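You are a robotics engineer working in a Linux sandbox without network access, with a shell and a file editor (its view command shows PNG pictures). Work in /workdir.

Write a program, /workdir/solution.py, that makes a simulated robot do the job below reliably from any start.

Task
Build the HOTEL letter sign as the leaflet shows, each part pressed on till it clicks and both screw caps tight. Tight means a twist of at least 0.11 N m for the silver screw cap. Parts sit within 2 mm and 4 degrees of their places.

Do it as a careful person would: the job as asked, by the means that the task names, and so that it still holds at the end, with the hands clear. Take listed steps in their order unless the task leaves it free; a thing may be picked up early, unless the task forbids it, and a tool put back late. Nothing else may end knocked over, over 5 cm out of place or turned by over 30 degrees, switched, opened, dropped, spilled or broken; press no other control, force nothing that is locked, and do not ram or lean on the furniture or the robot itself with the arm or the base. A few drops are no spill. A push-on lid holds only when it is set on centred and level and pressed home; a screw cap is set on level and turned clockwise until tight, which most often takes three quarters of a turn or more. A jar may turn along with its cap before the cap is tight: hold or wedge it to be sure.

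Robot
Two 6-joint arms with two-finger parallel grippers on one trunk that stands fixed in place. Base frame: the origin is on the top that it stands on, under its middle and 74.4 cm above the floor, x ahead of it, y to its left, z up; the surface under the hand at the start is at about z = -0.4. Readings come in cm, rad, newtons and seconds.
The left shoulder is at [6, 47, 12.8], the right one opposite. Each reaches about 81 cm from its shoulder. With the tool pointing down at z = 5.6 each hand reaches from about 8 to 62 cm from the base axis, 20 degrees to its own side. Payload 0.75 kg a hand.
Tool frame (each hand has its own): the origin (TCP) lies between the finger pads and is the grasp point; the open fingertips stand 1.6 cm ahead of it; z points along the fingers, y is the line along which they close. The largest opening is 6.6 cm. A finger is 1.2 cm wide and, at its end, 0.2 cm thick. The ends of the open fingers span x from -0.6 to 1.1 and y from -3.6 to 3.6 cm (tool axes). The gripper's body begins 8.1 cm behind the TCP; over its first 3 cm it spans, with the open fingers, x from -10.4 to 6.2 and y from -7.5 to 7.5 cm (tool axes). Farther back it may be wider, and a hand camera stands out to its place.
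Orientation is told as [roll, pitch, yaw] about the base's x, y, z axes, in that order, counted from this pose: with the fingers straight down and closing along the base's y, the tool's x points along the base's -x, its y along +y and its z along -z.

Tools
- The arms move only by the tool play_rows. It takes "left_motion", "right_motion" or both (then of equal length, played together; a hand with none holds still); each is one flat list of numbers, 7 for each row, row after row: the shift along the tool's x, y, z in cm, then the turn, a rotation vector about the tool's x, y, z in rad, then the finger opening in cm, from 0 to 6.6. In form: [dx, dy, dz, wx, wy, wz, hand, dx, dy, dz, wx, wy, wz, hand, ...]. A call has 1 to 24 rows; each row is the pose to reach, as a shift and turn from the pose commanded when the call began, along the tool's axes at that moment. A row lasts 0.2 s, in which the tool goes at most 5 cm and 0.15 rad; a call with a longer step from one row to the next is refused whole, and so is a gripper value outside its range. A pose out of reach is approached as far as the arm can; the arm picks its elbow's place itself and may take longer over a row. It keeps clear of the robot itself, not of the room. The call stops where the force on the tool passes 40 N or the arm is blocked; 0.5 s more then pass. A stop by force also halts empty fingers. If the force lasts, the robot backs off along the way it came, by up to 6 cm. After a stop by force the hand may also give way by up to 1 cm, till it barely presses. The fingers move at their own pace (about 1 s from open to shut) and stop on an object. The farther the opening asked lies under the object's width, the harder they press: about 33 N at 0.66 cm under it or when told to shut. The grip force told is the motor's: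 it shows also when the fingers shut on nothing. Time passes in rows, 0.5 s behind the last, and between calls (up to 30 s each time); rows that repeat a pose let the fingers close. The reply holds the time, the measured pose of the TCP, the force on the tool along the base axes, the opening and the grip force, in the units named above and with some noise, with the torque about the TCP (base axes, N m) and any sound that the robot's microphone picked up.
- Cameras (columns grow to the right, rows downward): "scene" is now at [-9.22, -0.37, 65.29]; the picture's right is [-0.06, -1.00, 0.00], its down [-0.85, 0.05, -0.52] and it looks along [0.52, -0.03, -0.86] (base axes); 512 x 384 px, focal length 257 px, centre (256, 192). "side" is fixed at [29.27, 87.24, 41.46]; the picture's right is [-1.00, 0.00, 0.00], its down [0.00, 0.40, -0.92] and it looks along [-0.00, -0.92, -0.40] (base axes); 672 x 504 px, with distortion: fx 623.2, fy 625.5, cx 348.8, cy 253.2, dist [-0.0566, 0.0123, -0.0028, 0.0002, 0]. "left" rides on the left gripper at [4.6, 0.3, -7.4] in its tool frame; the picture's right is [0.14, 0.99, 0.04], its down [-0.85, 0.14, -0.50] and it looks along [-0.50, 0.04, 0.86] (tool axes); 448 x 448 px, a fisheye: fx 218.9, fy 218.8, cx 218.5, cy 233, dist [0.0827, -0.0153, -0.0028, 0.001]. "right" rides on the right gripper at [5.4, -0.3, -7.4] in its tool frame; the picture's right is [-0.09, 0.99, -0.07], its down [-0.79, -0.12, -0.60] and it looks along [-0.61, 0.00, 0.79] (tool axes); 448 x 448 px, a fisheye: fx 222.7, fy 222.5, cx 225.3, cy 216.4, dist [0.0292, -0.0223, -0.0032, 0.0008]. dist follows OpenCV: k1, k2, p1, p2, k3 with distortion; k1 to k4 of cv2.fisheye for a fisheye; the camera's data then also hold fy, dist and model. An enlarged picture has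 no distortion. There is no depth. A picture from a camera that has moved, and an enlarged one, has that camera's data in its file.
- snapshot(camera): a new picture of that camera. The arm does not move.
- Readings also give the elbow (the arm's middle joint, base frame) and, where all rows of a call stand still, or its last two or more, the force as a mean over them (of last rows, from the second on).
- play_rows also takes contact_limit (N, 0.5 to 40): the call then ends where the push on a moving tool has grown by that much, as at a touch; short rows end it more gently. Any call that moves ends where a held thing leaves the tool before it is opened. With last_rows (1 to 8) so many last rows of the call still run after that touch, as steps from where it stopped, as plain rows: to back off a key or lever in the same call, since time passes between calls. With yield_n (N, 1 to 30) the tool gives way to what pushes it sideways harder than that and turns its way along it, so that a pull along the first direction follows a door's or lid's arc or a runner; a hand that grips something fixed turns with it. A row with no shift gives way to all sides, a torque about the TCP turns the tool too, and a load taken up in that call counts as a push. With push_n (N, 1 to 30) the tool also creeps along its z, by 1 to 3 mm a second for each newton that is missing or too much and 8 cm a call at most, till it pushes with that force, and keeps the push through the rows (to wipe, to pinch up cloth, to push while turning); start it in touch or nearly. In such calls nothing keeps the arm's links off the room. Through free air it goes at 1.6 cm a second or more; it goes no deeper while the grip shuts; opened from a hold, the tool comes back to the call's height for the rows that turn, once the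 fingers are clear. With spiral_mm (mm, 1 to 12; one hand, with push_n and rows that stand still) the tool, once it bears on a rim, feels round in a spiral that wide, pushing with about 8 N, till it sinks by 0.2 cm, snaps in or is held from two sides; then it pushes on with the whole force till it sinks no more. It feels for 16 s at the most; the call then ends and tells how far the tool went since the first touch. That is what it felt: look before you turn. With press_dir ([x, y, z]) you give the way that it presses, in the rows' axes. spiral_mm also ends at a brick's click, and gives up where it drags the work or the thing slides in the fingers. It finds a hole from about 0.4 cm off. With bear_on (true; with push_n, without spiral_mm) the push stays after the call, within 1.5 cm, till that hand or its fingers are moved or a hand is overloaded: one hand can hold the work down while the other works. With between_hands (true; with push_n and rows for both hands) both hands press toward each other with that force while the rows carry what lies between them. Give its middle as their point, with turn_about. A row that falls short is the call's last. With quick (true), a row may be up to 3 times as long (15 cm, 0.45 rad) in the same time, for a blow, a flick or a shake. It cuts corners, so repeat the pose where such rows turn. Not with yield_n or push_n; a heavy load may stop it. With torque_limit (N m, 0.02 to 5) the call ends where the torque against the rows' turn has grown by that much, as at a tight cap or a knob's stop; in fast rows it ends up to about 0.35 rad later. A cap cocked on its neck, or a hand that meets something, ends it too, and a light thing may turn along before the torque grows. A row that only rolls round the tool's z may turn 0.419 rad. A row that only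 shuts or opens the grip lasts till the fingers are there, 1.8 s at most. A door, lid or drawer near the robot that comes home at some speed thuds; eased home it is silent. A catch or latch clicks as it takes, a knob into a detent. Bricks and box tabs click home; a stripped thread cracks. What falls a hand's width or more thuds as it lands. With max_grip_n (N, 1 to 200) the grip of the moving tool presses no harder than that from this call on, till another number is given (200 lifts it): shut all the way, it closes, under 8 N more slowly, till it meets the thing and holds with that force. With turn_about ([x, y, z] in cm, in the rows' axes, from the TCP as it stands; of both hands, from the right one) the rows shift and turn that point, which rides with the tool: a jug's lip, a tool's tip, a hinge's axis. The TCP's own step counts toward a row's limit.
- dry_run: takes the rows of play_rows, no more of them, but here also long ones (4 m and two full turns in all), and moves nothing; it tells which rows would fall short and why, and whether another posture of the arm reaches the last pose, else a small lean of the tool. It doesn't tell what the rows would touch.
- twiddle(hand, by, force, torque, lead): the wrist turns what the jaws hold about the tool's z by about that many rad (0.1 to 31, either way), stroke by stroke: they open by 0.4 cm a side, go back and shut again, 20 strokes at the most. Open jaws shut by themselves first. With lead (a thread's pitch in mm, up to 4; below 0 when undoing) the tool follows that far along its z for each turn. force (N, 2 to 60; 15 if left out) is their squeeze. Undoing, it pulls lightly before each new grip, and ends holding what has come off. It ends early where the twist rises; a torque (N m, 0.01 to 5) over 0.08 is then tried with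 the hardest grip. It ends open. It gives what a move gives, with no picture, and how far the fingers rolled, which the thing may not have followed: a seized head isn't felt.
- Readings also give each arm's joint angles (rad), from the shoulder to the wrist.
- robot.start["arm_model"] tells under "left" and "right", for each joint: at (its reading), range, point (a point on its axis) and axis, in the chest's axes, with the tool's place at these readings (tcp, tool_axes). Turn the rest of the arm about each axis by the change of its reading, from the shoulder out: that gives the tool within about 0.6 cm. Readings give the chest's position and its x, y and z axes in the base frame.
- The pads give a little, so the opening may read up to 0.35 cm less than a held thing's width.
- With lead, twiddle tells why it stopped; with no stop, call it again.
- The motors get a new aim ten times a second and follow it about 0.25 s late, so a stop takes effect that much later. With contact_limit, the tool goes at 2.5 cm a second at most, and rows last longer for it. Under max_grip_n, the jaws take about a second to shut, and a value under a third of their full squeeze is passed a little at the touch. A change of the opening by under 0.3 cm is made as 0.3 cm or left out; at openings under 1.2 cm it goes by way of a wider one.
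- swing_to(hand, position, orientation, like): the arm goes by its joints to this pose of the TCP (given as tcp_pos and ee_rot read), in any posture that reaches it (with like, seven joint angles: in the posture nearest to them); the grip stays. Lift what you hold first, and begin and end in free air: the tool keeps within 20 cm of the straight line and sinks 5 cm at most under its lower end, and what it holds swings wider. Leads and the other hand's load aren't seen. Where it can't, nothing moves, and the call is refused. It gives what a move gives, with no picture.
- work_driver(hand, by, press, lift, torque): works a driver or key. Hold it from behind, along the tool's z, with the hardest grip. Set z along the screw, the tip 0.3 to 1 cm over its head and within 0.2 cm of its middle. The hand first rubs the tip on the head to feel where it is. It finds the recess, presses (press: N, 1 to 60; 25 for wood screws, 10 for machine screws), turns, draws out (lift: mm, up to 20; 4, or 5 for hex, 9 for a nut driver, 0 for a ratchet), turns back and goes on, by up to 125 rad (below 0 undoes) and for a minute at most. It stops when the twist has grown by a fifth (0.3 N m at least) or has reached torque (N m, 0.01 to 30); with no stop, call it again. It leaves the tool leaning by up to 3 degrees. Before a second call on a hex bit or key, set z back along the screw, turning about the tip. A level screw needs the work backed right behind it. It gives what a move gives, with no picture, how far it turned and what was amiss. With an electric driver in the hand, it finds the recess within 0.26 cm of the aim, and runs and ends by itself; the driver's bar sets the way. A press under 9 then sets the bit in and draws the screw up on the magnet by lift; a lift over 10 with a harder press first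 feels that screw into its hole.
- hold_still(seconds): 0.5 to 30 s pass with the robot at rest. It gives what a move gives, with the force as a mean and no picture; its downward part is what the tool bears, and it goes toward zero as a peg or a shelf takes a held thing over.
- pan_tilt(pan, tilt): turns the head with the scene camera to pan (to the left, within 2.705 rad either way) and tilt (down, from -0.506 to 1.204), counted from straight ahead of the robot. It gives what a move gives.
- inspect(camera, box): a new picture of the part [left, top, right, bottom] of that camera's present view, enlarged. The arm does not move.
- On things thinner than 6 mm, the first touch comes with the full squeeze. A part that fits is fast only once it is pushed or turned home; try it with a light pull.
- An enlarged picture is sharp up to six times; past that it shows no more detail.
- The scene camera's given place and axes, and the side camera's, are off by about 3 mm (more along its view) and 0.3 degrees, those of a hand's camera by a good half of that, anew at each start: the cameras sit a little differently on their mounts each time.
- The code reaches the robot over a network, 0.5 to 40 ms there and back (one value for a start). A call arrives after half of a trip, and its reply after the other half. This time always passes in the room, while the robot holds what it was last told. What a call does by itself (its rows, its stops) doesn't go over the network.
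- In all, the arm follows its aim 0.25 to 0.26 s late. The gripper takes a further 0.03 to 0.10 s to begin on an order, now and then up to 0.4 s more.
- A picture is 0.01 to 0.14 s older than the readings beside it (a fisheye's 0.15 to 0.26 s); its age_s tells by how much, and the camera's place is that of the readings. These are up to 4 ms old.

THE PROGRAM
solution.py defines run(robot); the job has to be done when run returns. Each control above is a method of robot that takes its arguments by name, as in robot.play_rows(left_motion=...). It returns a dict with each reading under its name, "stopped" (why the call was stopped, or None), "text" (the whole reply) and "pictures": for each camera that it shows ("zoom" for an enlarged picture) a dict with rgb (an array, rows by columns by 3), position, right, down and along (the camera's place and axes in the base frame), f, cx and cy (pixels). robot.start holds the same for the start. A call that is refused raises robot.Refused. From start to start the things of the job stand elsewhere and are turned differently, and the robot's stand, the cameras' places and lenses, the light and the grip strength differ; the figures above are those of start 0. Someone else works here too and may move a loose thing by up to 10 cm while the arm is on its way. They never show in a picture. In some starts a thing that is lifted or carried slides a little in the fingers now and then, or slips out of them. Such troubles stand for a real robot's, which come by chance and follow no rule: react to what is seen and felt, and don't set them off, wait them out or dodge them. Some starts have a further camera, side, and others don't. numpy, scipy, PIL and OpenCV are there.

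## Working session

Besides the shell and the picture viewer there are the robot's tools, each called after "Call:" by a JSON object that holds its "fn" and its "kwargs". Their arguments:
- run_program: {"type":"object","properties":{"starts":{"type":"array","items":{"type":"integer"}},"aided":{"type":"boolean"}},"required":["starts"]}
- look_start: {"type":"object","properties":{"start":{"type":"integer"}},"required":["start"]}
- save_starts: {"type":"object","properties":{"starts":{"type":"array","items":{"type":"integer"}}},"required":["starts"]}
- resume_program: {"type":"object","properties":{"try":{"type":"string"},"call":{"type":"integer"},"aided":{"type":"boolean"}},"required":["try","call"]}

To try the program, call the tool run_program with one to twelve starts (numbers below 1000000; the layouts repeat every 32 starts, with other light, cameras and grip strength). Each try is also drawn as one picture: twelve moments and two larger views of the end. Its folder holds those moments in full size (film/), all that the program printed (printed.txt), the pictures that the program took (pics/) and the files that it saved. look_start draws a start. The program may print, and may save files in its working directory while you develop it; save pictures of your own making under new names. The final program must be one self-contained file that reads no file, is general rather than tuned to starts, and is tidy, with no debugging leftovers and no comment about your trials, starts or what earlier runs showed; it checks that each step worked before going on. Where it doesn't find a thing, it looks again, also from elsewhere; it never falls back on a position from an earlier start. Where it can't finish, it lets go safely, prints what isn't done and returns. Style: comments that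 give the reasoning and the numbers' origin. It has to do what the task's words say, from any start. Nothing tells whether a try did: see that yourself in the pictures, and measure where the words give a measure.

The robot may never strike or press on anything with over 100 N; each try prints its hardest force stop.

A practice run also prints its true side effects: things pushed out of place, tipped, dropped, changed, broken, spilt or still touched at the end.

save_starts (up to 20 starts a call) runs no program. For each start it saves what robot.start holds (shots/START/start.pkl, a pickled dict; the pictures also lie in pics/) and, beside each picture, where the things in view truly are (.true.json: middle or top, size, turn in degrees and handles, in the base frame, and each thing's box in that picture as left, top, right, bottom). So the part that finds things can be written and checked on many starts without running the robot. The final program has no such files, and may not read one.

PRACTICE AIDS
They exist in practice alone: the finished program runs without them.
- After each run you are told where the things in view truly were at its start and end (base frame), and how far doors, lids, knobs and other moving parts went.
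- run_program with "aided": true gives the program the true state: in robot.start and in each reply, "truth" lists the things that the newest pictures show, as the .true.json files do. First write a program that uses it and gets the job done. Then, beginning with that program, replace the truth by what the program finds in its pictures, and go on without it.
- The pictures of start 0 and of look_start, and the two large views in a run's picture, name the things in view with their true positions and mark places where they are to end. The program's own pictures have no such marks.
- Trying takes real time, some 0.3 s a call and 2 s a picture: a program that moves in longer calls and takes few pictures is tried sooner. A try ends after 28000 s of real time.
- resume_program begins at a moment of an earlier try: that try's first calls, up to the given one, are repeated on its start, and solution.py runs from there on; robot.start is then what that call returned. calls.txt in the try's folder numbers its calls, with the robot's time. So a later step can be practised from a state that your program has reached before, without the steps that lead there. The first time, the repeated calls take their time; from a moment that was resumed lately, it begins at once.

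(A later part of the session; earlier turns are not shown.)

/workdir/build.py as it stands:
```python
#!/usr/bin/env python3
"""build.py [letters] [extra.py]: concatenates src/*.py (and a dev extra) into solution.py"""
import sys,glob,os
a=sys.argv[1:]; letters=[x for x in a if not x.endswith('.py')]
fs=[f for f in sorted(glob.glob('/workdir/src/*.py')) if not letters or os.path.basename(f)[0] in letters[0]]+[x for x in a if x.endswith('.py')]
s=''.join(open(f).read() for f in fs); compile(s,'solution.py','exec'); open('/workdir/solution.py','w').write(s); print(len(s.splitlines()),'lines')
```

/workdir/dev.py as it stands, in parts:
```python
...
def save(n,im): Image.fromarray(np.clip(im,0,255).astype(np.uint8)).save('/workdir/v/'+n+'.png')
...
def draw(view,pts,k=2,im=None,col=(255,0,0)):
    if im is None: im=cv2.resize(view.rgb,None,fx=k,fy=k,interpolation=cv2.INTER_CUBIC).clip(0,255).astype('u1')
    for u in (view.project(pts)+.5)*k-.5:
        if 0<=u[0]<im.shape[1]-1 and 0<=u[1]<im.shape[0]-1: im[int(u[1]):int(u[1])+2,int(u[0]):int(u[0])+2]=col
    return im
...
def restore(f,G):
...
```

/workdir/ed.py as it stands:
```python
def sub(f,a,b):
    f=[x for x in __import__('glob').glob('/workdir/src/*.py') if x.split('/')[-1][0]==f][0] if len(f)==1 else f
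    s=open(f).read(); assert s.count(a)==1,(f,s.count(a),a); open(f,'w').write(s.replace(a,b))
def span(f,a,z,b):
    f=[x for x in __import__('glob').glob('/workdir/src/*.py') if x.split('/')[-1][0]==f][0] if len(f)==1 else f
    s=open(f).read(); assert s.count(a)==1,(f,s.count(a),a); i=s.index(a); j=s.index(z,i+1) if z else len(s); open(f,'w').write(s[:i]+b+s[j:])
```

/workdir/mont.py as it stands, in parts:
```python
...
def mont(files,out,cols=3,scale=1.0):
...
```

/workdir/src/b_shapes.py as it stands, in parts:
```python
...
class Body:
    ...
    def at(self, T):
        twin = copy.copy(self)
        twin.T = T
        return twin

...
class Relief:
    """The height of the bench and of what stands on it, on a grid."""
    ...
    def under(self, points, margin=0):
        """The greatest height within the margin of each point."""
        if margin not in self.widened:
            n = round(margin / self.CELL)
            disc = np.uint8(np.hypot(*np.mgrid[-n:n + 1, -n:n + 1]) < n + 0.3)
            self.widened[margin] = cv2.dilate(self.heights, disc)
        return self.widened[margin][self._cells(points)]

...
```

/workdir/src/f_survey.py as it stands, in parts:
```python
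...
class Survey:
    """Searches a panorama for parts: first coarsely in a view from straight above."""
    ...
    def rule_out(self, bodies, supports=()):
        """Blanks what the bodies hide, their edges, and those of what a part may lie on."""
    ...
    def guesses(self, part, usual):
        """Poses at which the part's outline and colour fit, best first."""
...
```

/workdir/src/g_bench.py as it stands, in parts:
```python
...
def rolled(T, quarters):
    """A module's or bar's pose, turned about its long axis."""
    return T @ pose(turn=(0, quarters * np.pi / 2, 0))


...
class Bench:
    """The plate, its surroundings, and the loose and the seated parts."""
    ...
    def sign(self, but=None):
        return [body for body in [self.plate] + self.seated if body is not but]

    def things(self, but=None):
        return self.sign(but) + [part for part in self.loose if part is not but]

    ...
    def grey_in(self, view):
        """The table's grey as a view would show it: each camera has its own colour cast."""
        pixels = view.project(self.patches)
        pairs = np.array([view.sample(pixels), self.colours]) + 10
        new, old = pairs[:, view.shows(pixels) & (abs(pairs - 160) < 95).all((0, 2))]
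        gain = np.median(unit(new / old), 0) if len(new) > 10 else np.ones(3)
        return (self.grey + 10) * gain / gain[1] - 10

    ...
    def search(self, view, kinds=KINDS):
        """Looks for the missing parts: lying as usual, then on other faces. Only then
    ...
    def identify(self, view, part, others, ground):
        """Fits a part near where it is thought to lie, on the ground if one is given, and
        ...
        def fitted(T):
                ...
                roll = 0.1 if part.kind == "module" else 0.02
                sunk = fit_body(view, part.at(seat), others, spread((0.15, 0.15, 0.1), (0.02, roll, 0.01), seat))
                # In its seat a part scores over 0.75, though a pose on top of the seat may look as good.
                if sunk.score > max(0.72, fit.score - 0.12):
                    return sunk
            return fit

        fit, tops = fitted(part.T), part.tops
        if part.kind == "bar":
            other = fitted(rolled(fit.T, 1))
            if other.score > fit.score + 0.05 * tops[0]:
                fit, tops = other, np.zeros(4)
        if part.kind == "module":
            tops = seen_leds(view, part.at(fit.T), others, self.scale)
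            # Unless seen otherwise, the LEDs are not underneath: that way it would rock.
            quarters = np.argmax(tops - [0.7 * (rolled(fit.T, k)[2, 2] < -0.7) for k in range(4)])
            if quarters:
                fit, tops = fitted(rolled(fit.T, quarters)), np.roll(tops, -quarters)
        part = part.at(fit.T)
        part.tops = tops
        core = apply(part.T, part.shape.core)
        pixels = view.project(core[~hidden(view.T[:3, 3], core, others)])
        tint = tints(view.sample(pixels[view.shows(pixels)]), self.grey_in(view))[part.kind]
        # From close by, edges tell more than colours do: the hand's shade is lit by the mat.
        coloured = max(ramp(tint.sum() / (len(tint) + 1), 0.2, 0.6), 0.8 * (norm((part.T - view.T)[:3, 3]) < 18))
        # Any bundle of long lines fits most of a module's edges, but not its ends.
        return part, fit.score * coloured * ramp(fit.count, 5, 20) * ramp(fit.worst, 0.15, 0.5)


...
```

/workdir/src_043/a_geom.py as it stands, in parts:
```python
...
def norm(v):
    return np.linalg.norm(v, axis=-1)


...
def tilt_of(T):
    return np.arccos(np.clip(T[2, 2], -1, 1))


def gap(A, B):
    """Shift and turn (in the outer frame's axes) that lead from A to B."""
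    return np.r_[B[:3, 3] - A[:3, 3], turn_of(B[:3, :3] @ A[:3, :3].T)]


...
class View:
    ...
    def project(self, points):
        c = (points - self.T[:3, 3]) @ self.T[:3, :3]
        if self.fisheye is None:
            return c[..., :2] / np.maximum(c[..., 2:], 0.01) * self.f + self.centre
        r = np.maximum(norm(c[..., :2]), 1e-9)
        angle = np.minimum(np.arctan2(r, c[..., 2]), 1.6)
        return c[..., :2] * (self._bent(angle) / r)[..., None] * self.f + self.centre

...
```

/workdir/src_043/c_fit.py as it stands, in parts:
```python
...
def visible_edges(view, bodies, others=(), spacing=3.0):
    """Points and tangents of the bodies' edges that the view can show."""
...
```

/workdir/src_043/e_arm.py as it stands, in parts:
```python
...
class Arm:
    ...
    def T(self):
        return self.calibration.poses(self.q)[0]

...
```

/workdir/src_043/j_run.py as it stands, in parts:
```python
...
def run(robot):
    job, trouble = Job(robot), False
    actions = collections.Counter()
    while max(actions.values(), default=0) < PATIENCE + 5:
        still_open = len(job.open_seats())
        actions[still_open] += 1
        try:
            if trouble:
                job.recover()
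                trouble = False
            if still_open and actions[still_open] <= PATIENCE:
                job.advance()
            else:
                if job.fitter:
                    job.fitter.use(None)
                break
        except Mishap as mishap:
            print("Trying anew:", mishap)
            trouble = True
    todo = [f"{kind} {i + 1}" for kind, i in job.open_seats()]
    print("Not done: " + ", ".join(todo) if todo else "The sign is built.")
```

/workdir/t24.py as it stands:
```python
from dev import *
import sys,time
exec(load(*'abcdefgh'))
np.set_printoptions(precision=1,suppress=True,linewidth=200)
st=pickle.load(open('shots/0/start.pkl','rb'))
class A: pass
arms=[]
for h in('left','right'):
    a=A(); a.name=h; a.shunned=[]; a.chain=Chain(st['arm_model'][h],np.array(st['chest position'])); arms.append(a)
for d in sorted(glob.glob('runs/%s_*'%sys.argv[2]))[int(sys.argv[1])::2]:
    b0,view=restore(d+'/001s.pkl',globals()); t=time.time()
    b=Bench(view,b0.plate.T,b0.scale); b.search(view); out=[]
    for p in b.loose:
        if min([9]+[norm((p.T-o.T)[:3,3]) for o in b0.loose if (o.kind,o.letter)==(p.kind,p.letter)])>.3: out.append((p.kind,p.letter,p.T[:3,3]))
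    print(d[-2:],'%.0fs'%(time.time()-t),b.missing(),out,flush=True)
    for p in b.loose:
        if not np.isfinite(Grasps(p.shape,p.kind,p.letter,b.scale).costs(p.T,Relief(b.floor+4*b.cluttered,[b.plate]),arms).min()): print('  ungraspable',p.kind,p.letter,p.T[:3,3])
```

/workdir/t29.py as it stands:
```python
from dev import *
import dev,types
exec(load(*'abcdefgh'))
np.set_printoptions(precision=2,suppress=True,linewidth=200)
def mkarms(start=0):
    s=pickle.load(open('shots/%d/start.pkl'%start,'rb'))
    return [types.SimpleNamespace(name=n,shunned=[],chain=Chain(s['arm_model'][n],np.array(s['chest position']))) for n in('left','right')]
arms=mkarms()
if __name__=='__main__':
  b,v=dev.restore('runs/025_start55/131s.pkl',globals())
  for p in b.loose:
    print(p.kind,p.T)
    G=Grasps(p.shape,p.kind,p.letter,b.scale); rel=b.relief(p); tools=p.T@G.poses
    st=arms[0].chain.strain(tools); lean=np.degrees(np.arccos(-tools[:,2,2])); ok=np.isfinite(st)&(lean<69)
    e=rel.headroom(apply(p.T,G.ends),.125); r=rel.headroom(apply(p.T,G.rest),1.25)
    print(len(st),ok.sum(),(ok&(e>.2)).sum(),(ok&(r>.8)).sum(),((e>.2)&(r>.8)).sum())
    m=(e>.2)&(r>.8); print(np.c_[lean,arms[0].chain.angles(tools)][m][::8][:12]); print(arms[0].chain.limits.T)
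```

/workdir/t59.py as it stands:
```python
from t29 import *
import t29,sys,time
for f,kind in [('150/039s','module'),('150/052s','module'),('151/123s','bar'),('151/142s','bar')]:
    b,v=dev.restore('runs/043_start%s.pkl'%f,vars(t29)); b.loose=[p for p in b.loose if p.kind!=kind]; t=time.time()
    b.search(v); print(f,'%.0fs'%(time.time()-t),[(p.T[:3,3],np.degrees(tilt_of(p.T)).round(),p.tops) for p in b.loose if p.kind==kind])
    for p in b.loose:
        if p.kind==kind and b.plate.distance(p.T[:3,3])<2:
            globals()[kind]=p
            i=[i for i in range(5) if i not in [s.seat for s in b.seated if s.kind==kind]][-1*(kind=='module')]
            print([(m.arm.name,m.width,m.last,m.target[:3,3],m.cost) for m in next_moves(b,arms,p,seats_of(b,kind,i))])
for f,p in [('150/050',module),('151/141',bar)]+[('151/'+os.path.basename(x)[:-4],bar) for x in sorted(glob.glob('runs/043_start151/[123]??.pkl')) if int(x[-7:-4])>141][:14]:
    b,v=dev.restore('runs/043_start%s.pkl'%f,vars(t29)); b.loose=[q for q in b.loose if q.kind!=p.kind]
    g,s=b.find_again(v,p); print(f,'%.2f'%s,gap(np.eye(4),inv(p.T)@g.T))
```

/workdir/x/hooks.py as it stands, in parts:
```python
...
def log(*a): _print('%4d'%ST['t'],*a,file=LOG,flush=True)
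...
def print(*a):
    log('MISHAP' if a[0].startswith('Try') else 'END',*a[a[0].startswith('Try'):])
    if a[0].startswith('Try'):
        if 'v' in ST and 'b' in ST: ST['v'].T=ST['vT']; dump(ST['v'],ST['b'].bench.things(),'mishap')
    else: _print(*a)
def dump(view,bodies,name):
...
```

```bash
cd /workdir && head -1 runs/043_start148/log.txt; cat > t60.py <<'E'
from t29 import *
import t29
b0,view=dev.restore('runs/043_start148/001s.pkl',vars(t29))
print([p.T[:3,3] for p in b0.loose if p.kind=='module'])
tg=Bench.try_guesses
def spy(s,sv,key,way):
    r=tg(s,sv,key,way)
    if key[0]=='module': print(way,[(p.T[:3,3],round(float(c),2),int(np.degrees(tilt_of(p.T)))) for p,c in sorted(r,key=lambda x:-x[1])[:12]])
    return r
Bench.try_guesses=spy
b0.loose=[p for p in b0.loose if p.kind!='module']; b0.search(view); print([p.T[:3,3] for p in b0.loose if p.kind=='module'])
im=draw(view,visible_edges(view,[p for p in b0.loose if p.kind=='module'],spacing=2)[0],4); u=np.int32(4*view.project(np.array([21.7,10,2])))
save('a',im[u[1]-200:u[1]+200,u[0]-600:u[0]+600])
E
python3 t60.py | sed -E 's/ +/ /g; s/([[ -])0\./\1./g; s/np.float64|array//g'
```

```text
   5 #1 SURVEY missing [] scale 0.961 [22.29 -2.26  1.5 ]
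[([42.69, 16.64, 1.11]), ([43.93, 12.19, 1.11]), ([45.42, 7.31, 1.1 ]), ([41.83, 21.2 , 1.1 ]), ([26.69, 37.15, .29])]
usual [(([42.7 , 16.65, 1.1 ]), .95, 0), (([42.69, 16.64, 1.11]), .95, 0), (([43.93, 12.19, 1.11]), .95, 0), (([41.83, 21.2 , 1.1 ]), .93, 0), (([26.69, 37.15, .29]), .91, 0), (([21.69, 14.27, 2.09]), .81, 89), (([21.85, 14.67, 1.77]), .78, 140), (([21.85, 14.67, 1.77]), .78, 140), (([21.85, 14.67, 1.77]), .78, 140), (([ 6.21, -36.52, .83]), .76, 56), (([ 5.99, 36.29, .74]), .74, 67), (([ 8.79, -36.54, .81]), .71, 55)]
[([42.7 , 16.65, 1.1 ]), ([43.93, 12.19, 1.11]), ([41.83, 21.2 , 1.1 ]), ([26.69, 37.15, .29]), ([21.69, 14.27, 2.09])]
```

View /workdir/v/a.png

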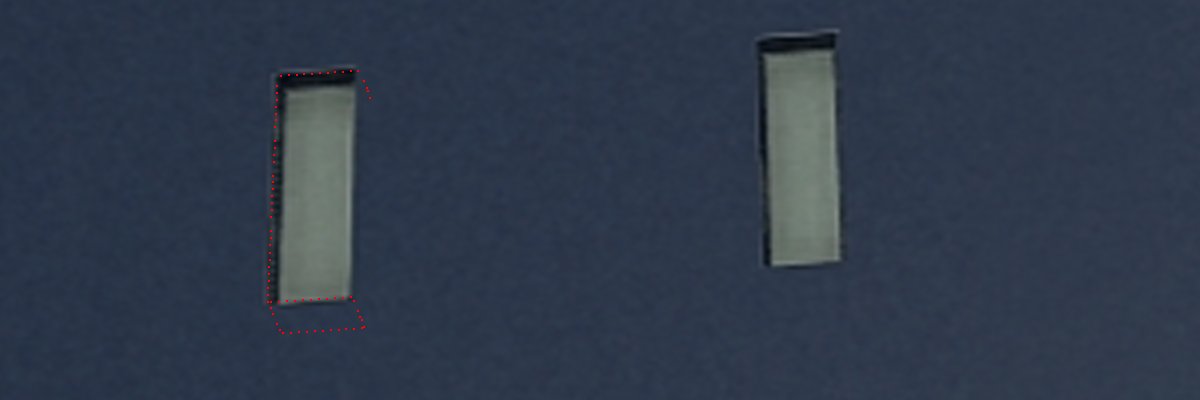

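```bash
cd /workdir && python3 - <<'E'
from ed import *
sub('g','''np.roll(tops, -quarters)
''','''np.roll(tops, -quarters)
            if seats and tops[0] <= 0:
                fit.score -= 0.17                  # but for the LEDs, an empty slot scores up to 0.82
''')
sub('j','''        except Mishap as mishap:
''','''        # numpy raises the other two where a picture or a plan leaves nothing to compute with.
        except (Mishap, ValueError, IndexError) as mishap:
''')
sub('x/hooks.py',"""    if a[0].startswith('Try'):
""","""    if a[0].startswith('Try'):
        if not isinstance(a[1],Mishap): log(traceback.format_exc())
""")
E
export OMP_NUM_THREADS=1 OPENBLAS_NUM_THREADS=1; (python3 t60.py | tail -1 & python3 t59.py | head -9; wait) | sed -E 's/ +/ /g; s/([[ -])0\./\1./g; s/np.float64|array//g'; ./build.py x/hooks.py
```

```text
150/039s 3s [(([ 31.1 , -11.8 , 1.76]), (55.0), ([ 1., ., ., -1.])), (([51.24, 6.61, 1.05]), (90.0), ([ .81, -1. , . , . ]))]
[('right', (3.771076293592948), np.False_, ([16.33, 2.76, .7 ]), (3.380559963567907))]
150/052s 2s [(([ 31.04, -11.8 , 1.78]), (45.0), ([ 1., ., ., -1.]))]
[('right', (3.771076293592948), np.False_, ([15.27, 1.73, .3 ]), (3.2282863753618845))]
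151/123s 1s [(([20.37, -1.1 , 1.91]), (2.0), ([., ., ., .]))]
[('left', (1.1707718961038291), np.True_, ([20.45, -.77, 1.89]), (2.8545482340932793))]
151/142s 1s [(([20.38, -1.1 , 1.9 ]), (2.0), ([., ., ., .]))]
[('left', (1.1707718961038291), np.True_, ([20.46, -.77, 1.88]), (2.8545872218928023))]
150/050 .76 [-.07 .04 .13 -. .03 -. ]
[([42.7 , 16.65, 1.1 ]), ([43.93, 12.19, 1.11]), ([41.83, 21.2 , 1.1 ]), ([26.69, 37.15, .29]), ([ 6.21, -36.52, .83])]
2387 lines
```

```bash
cd /workdir && cat > t60.py <<'E'
from t29 import *
import t29
b,view=dev.restore('runs/043_start148/001s.pkl',vars(t29))
m=[p for p in b.loose if p.kind=='module'][2]
b.loose=[p for p in b.loose if p.kind!='module']
fb=t29.fit_body
def spy(*a):
    f=fb(*a); print('  %.2f %.2f %d'%(f.score,f.worst,f.count),f.T[:3,3]); return f
t29.fit_body=spy
g,s=b.identify(view,m,b.things(),Relief(b.floor,b.things())); print(s,g.T[:3,3],g.tops)
t29.fit_body=fb
sv=Survey(view,b.mat,b.level,b.grey); sv.rule_out(b.loose + b.room, b.sign() + [b.mat])
print([(i,T[:3,3]) for i,T in enumerate(sv.guesses(m,True)) if norm((T-m.T)[:3,3])<1.5])
ims=[]
b.search(view)
for p in (g,b.loose[-1]):
    im=draw(view,visible_edges(view,[p],spacing=2)[0],4); u=np.int32(4*view.project(p.T[:3,3])); ims.append(im[u[1]-150:u[1]+150,u[0]-250:u[0]+250])
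mont(ims,'v/a.png',2,1)
E
python3 t60.py | sed -E 's/ +/ /g; s/([[ -])0\./\1./g; s/np.float64|array//g'
```

```text
 .93 .91 78 [45.42 7.31 1.1 ]
0.9306719870388165 [45.42 7.31 1.1 ] [ 1. . . -1.]
[(3, ([45.41, 7.24, 1.02]))]
```

View /workdir/v/a.png

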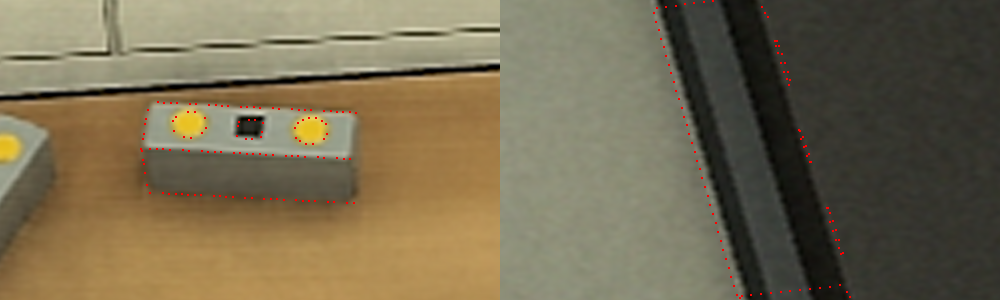

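```bash
cd /workdir && cat > t60.py <<'E'
from t29 import *
import t29
b,view=dev.restore('runs/043_start148/001s.pkl',vars(t29))
m=[p for p in b.loose if p.kind=='module'][2]
b.loose=[p for p in b.loose if p.kind!='module']
fb=t29.fit_body
def spy(*a):
    f=fb(*a); print('  %.2f %.2f %d'%(f.score,f.worst,f.count),gap(m.T,a[1].T),gap(m.T,f.T)); return f
sv=Survey(view,b.mat,b.level,b.grey_in(view)); sv.rule_out(b.loose + b.room, b.sign() + [b.mat]); print(Relief(b.cluttered,[]).under(m.T[:3,3]))
sv.free &= Relief(b.cluttered, []).under(sv.floor) == 0
t29.fit_body=spy
for i,T in enumerate(sv.guesses(m,True)):
    if norm((T-m.T)[:3,3])<1.5:
        g,s=b.identify(view,m.at(T),b.things(),Relief(b.floor,b.things())); print(i,s,g.T[:3,3],g.tops)
E
python3 t60.py | sed -E 's/ +/ /g; s/([[ -])0\./\1./g; s/np.float64|array//g'; sed -n '/^def match/,/^def own_edges/p' src/c_fit.py
```

```text
0.0
 .64 .36 44 [-.01 -.07 -.08 .05 1.57 .05] [ .07 -.48 -.08 .12 1.57 -.02]
1 .38241188579756125 [45.48 6.83 1.04] [ . . -1. -1.]
def match(view, T, points, tangents, covariance, tries=4):
    """Like refine, but first combs through all poses that the covariance allows."""
    prior, starts = T, [T]
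    some = np.linspace(0, len(points) - 1, min(len(points), 120)).astype(int)
    arms, t = points[some] @ T[:3, :3].T, tangents[some] @ T[:3, :3].T
    if len(some) >= 6:
        # Find the six independent ways to be off, and how many pixels each makes.
        root = np.linalg.cholesky(covariance)
        rate = edge_rates(view, T, arms + T[:3, 3], t)[2] @ root
        _, pixels, ways = np.linalg.svd(rate / np.sqrt(len(some)), full_matrices=False)
        # Cover 2.5 standard deviations either way at about 2 px.
        count, random = int(np.prod(np.maximum(1, 2.5 * pixels))), np.random.default_rng(0)
        if count > 3:
            draws = random.uniform(-2.5, 2.5, (2 * min(count, 12000), 6)) * (pixels > 0.4)
            # Where those would be too many, it closes in on the best, to so many pixels.
            for width in (0, 5, 3, 2) if count > 12000 else (0,):
                if width:
                    draws = np.repeat(draws[np.argsort(scores)[-50:]], 120, 0)
                    draws += random.normal(0, np.minimum(0.7, 0.5 * width / pixels), draws.shape)
                steps = draws @ ways @ root.T
                scores = np.concatenate([agreements(view, T[:3, 3], arms, t, chunk)
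                                         for chunk in np.array_split(steps, len(steps) // 1000 + 1)])
            for _ in range(tries):
                best = scores.argmax()
                if scores[best] > 0:
                    starts.append(moved(T, steps[best]))
                scores[norm((draws - draws[best]) * pixels) < 2.5] = -1
    stiffness = np.linalg.inv(covariance)
    fits = [refine(view, points, tangents, start, prior, stiffness) for start in starts]
    return max(fits, key=lambda f: f.count - gap(prior, f.T) @ stiffness @ gap(prior, f.T) / 2)


def agreements(view, origin, arms, tangents, steps):
    """How well edges lie along the picture's after each of many small steps."""
    turns = steps[:, None, 3:]
    swing = np.cross(turns, arms)
    points = origin + steps[:, None, :3] + arms + swing + np.cross(turns, swing) / 2
    pixels, along = in_picture(view, points, tangents + np.cross(turns, tangents))
    return (view.sample(pixels, view.field) * doubled(along)).sum(2).mean(1)


def own_edges(view, body, others):
```

```bash
cd /workdir && python3 - <<'E'
from ed import *
sub('g','''        if part.kind == "bar":
            other = fitted(rolled(fit.T, 1))
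''','''        if part.kind == "bar" or part.kind == "module" and 0.55 < fit.score < 0.8 and tops[0] <= 0:
            other = fitted(rolled(part.T, 1))
''')
E
python3 t60.py | sed -E 's/ +/ /g; s/([[ -])0\./\1./g; s/np.float64|array//g'; export OMP_NUM_THREADS=1 OPENBLAS_NUM_THREADS=1;  time (timeout 500 python3 t24.py 0 '03[46]' > v/o0 & timeout 500 python3 t24.py 1 '03[46]' > v/o1; wait); cat v/o0 v/o1 | tr '\n' ';'; ./build.py x/hooks.py
```

```text
0.0
 .64 .36 44 [-.01 -.07 -.08 .05 1.57 .05] [ .07 -.48 -.08 .12 1.57 -.02]
 .96 .96 61 [-.11 -.08 .04 .1 3.14 -. ] [-.05 -.04 .04 -.2 -3.13 -. ]
 .94 .91 79 [-.01 -.04 . . -. . ] [-. -. . -. . -.]
1 .9422726083635546 [45.42 7.31 1.1 ] [ 1. . . -1.]
02 23s [] [];05 23s [] [];07 20s [] [];09 20s [] [];11 30s [] [];13 23s [] [];17 23s [] [];19 23s [] [];23 22s [] [];25 20s [] [];35 20s [] [];44 27s [] [];04 21s [] [];06 22s [] [];08 25s [] [];10 23s [] [];12 26s [] [];14 20s [] [];18 21s [] [];22 32s [] [];24 27s [] [];27 22s [] [];40 68s [] [('module', '', array([27. , -0.8,  2.1]))];47 23s [] [];2387 lines
real	6m21.500s
user	10m9.200s
sys	1m5.271s
```

```bash
cd /workdir && head -1 runs/036_start140/log.txt; ./lg 036_start140 "MOVE mod|MISHAP|SURVEY" | head -14 | cut -c1-110; cat > t60.py <<'E'
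from t29 import *
import t29
b0,view=dev.restore('runs/036_start140/001s.pkl',vars(t29))
old=[p for p in b0.loose if p.kind=='module'];print([p.T[:3,3] for p in old])
tg=Bench.try_guesses
def spy(s,sv,key,way):
    r=tg(s,sv,key,way)
    if key[0]=='module': print(way,[(p.T[:3,3],round(float(c),2),int(np.degrees(tilt_of(p.T))),p.tops[0].round(1)) for p,c in sorted(r,key=lambda x:-x[1])[:6]])
    return r
Bench.try_guesses=spy
b0.loose=[p for p in b0.loose if p.kind!='module']; b0.search(view); print([p.T[:3,3] for p in b0.loose if p.kind=='module'])
E
python3 t60.py | sed -E 's/ +/ /g; s/([[ -])0\./\1./g; s/np.float64|array//g'
```

```text
   5 #1 SURVEY missing [] scale 0.968 [26.33 -1.    1.5 ]
 5 #1 SURVEY missing [] scale .968 [26.33 -1 1.5]
 59 MOVE module left [45.52 25.56 1.09] -> [25.99 15.94 1.71] seat lean 0 0 w 1.16 cost .7 wall 236
 111 MOVE module left [45.99 17.39 1.11] -> [26.74 8.43 1.71] seat lean 0 0 w 1.16 cost 1.2 wall 302
 159 MOVE module left [46.55 2.14 1.11] -> [27.96 1.65 2.15] stage lean 20 20 w 3.87 cost 3.1 wall 361
 186 MOVE module right [27.83 1.68 2.15] -> [29 -14.11 1.71] seat lean 0 0 w 1.16 cost .1 wall 390
 237 MOVE module left [49.58 9.68 1.11] -> [10.78 10.53 .27] stage lean 20 20 w 1.16 cost 4.8 wall 457
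 267 MOVE module left [10.74 10.63 .27] -> [27.67 -.86 1.71] seat lean 0 0 w 1.16 cost .2 wall 483
 304 MOVE module left [45.52 40.69 .2] -> [24.08 1.32 2.56] stage lean 40 30 w 3.87 cost 5.2 wall 528
 337 MOVE module right [24.19 1.29 2.15] -> [28.25 -6.59 1.71] seat lean 0 0 w 1.16 cost .1 wall 554
 433 MISHAP a fitted part has come loose
 440 #47 SURVEY missing [] scale .968 [26.28 -.94 1.5]
1422 #133 SURVEY missing [] scale .968 [26.29 -.93 1.5]
[([46.55, 2.14, 1.11]), ([45.99, 17.39, 1.11]), ([49.58, 9.68, 1.11]), ([45.52, 25.56, 1.09]), ([45.52, 40.69, .2 ])]
usual [(([46.55, 2.14, 1.11]), .97, 0, (1.0)), (([46. , 17.4, 1.1]), .96, 0, (1.0)), (([45.99, 17.39, 1.11]), .95, 0, (1.0)), (([49.58, 9.68, 1.11]), .93, 0, (1.0)), (([45.52, 25.56, 1.09]), .88, 0, (1.0)), (([27.02, -.82, 2.09]), .78, 89, (0.1))]
usual [(([27.02, -.82, 2.09]), .78, 89, (0.1)), (([27.02, -.82, 2.09]), .78, 89, (0.1)), (([45.52, 40.69, .2 ]), .78, 90, (0.6)), (([27.02, -.83, 2.09]), .76, 89, (0.1)), (([27.02, -.83, 2.09]), .76, 89, (0.1)), (([25.59, 16.03, 1.75]), .62, 147, (0.0))]
other [(([25.58, 15.63, 1.67]), .61, 174, (0.0)), (([44.18, 39.81, 1.55]), .46, 89, (0.0)), (([45.15, 40.55, 1.55]), .13, 89, (0.0)), (([ 20.14, -35.9 , 2.85]), .11, 90, (0.0)), (([14.18, 11.93, 2.95]), .07, 89, (0.0)), (([16.18, 37.16, 1.55]), .01, 89, (0.0))]
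[([46.55, 2.14, 1.11]), ([46. , 17.4, 1.1]), ([49.58, 9.68, 1.11]), ([45.52, 25.56, 1.09]), ([27.02, -.82, 2.09])]
```

```bash
cd /workdir && python3 - <<'E'
from ed import *
sub('g','if seats and tops[0] <= 0:','if seats and tops[0] < 0.7:')
E
python3 t60.py | tail -1; ./build.py x/hooks.py
```

```text
[array([46.55,  2.14,  1.11]), array([46. , 17.4,  1.1]), array([49.58,  9.68,  1.11]), array([45.52, 25.56,  1.09]), array([45.52, 40.69,  0.2 ])]
2387 lines
```

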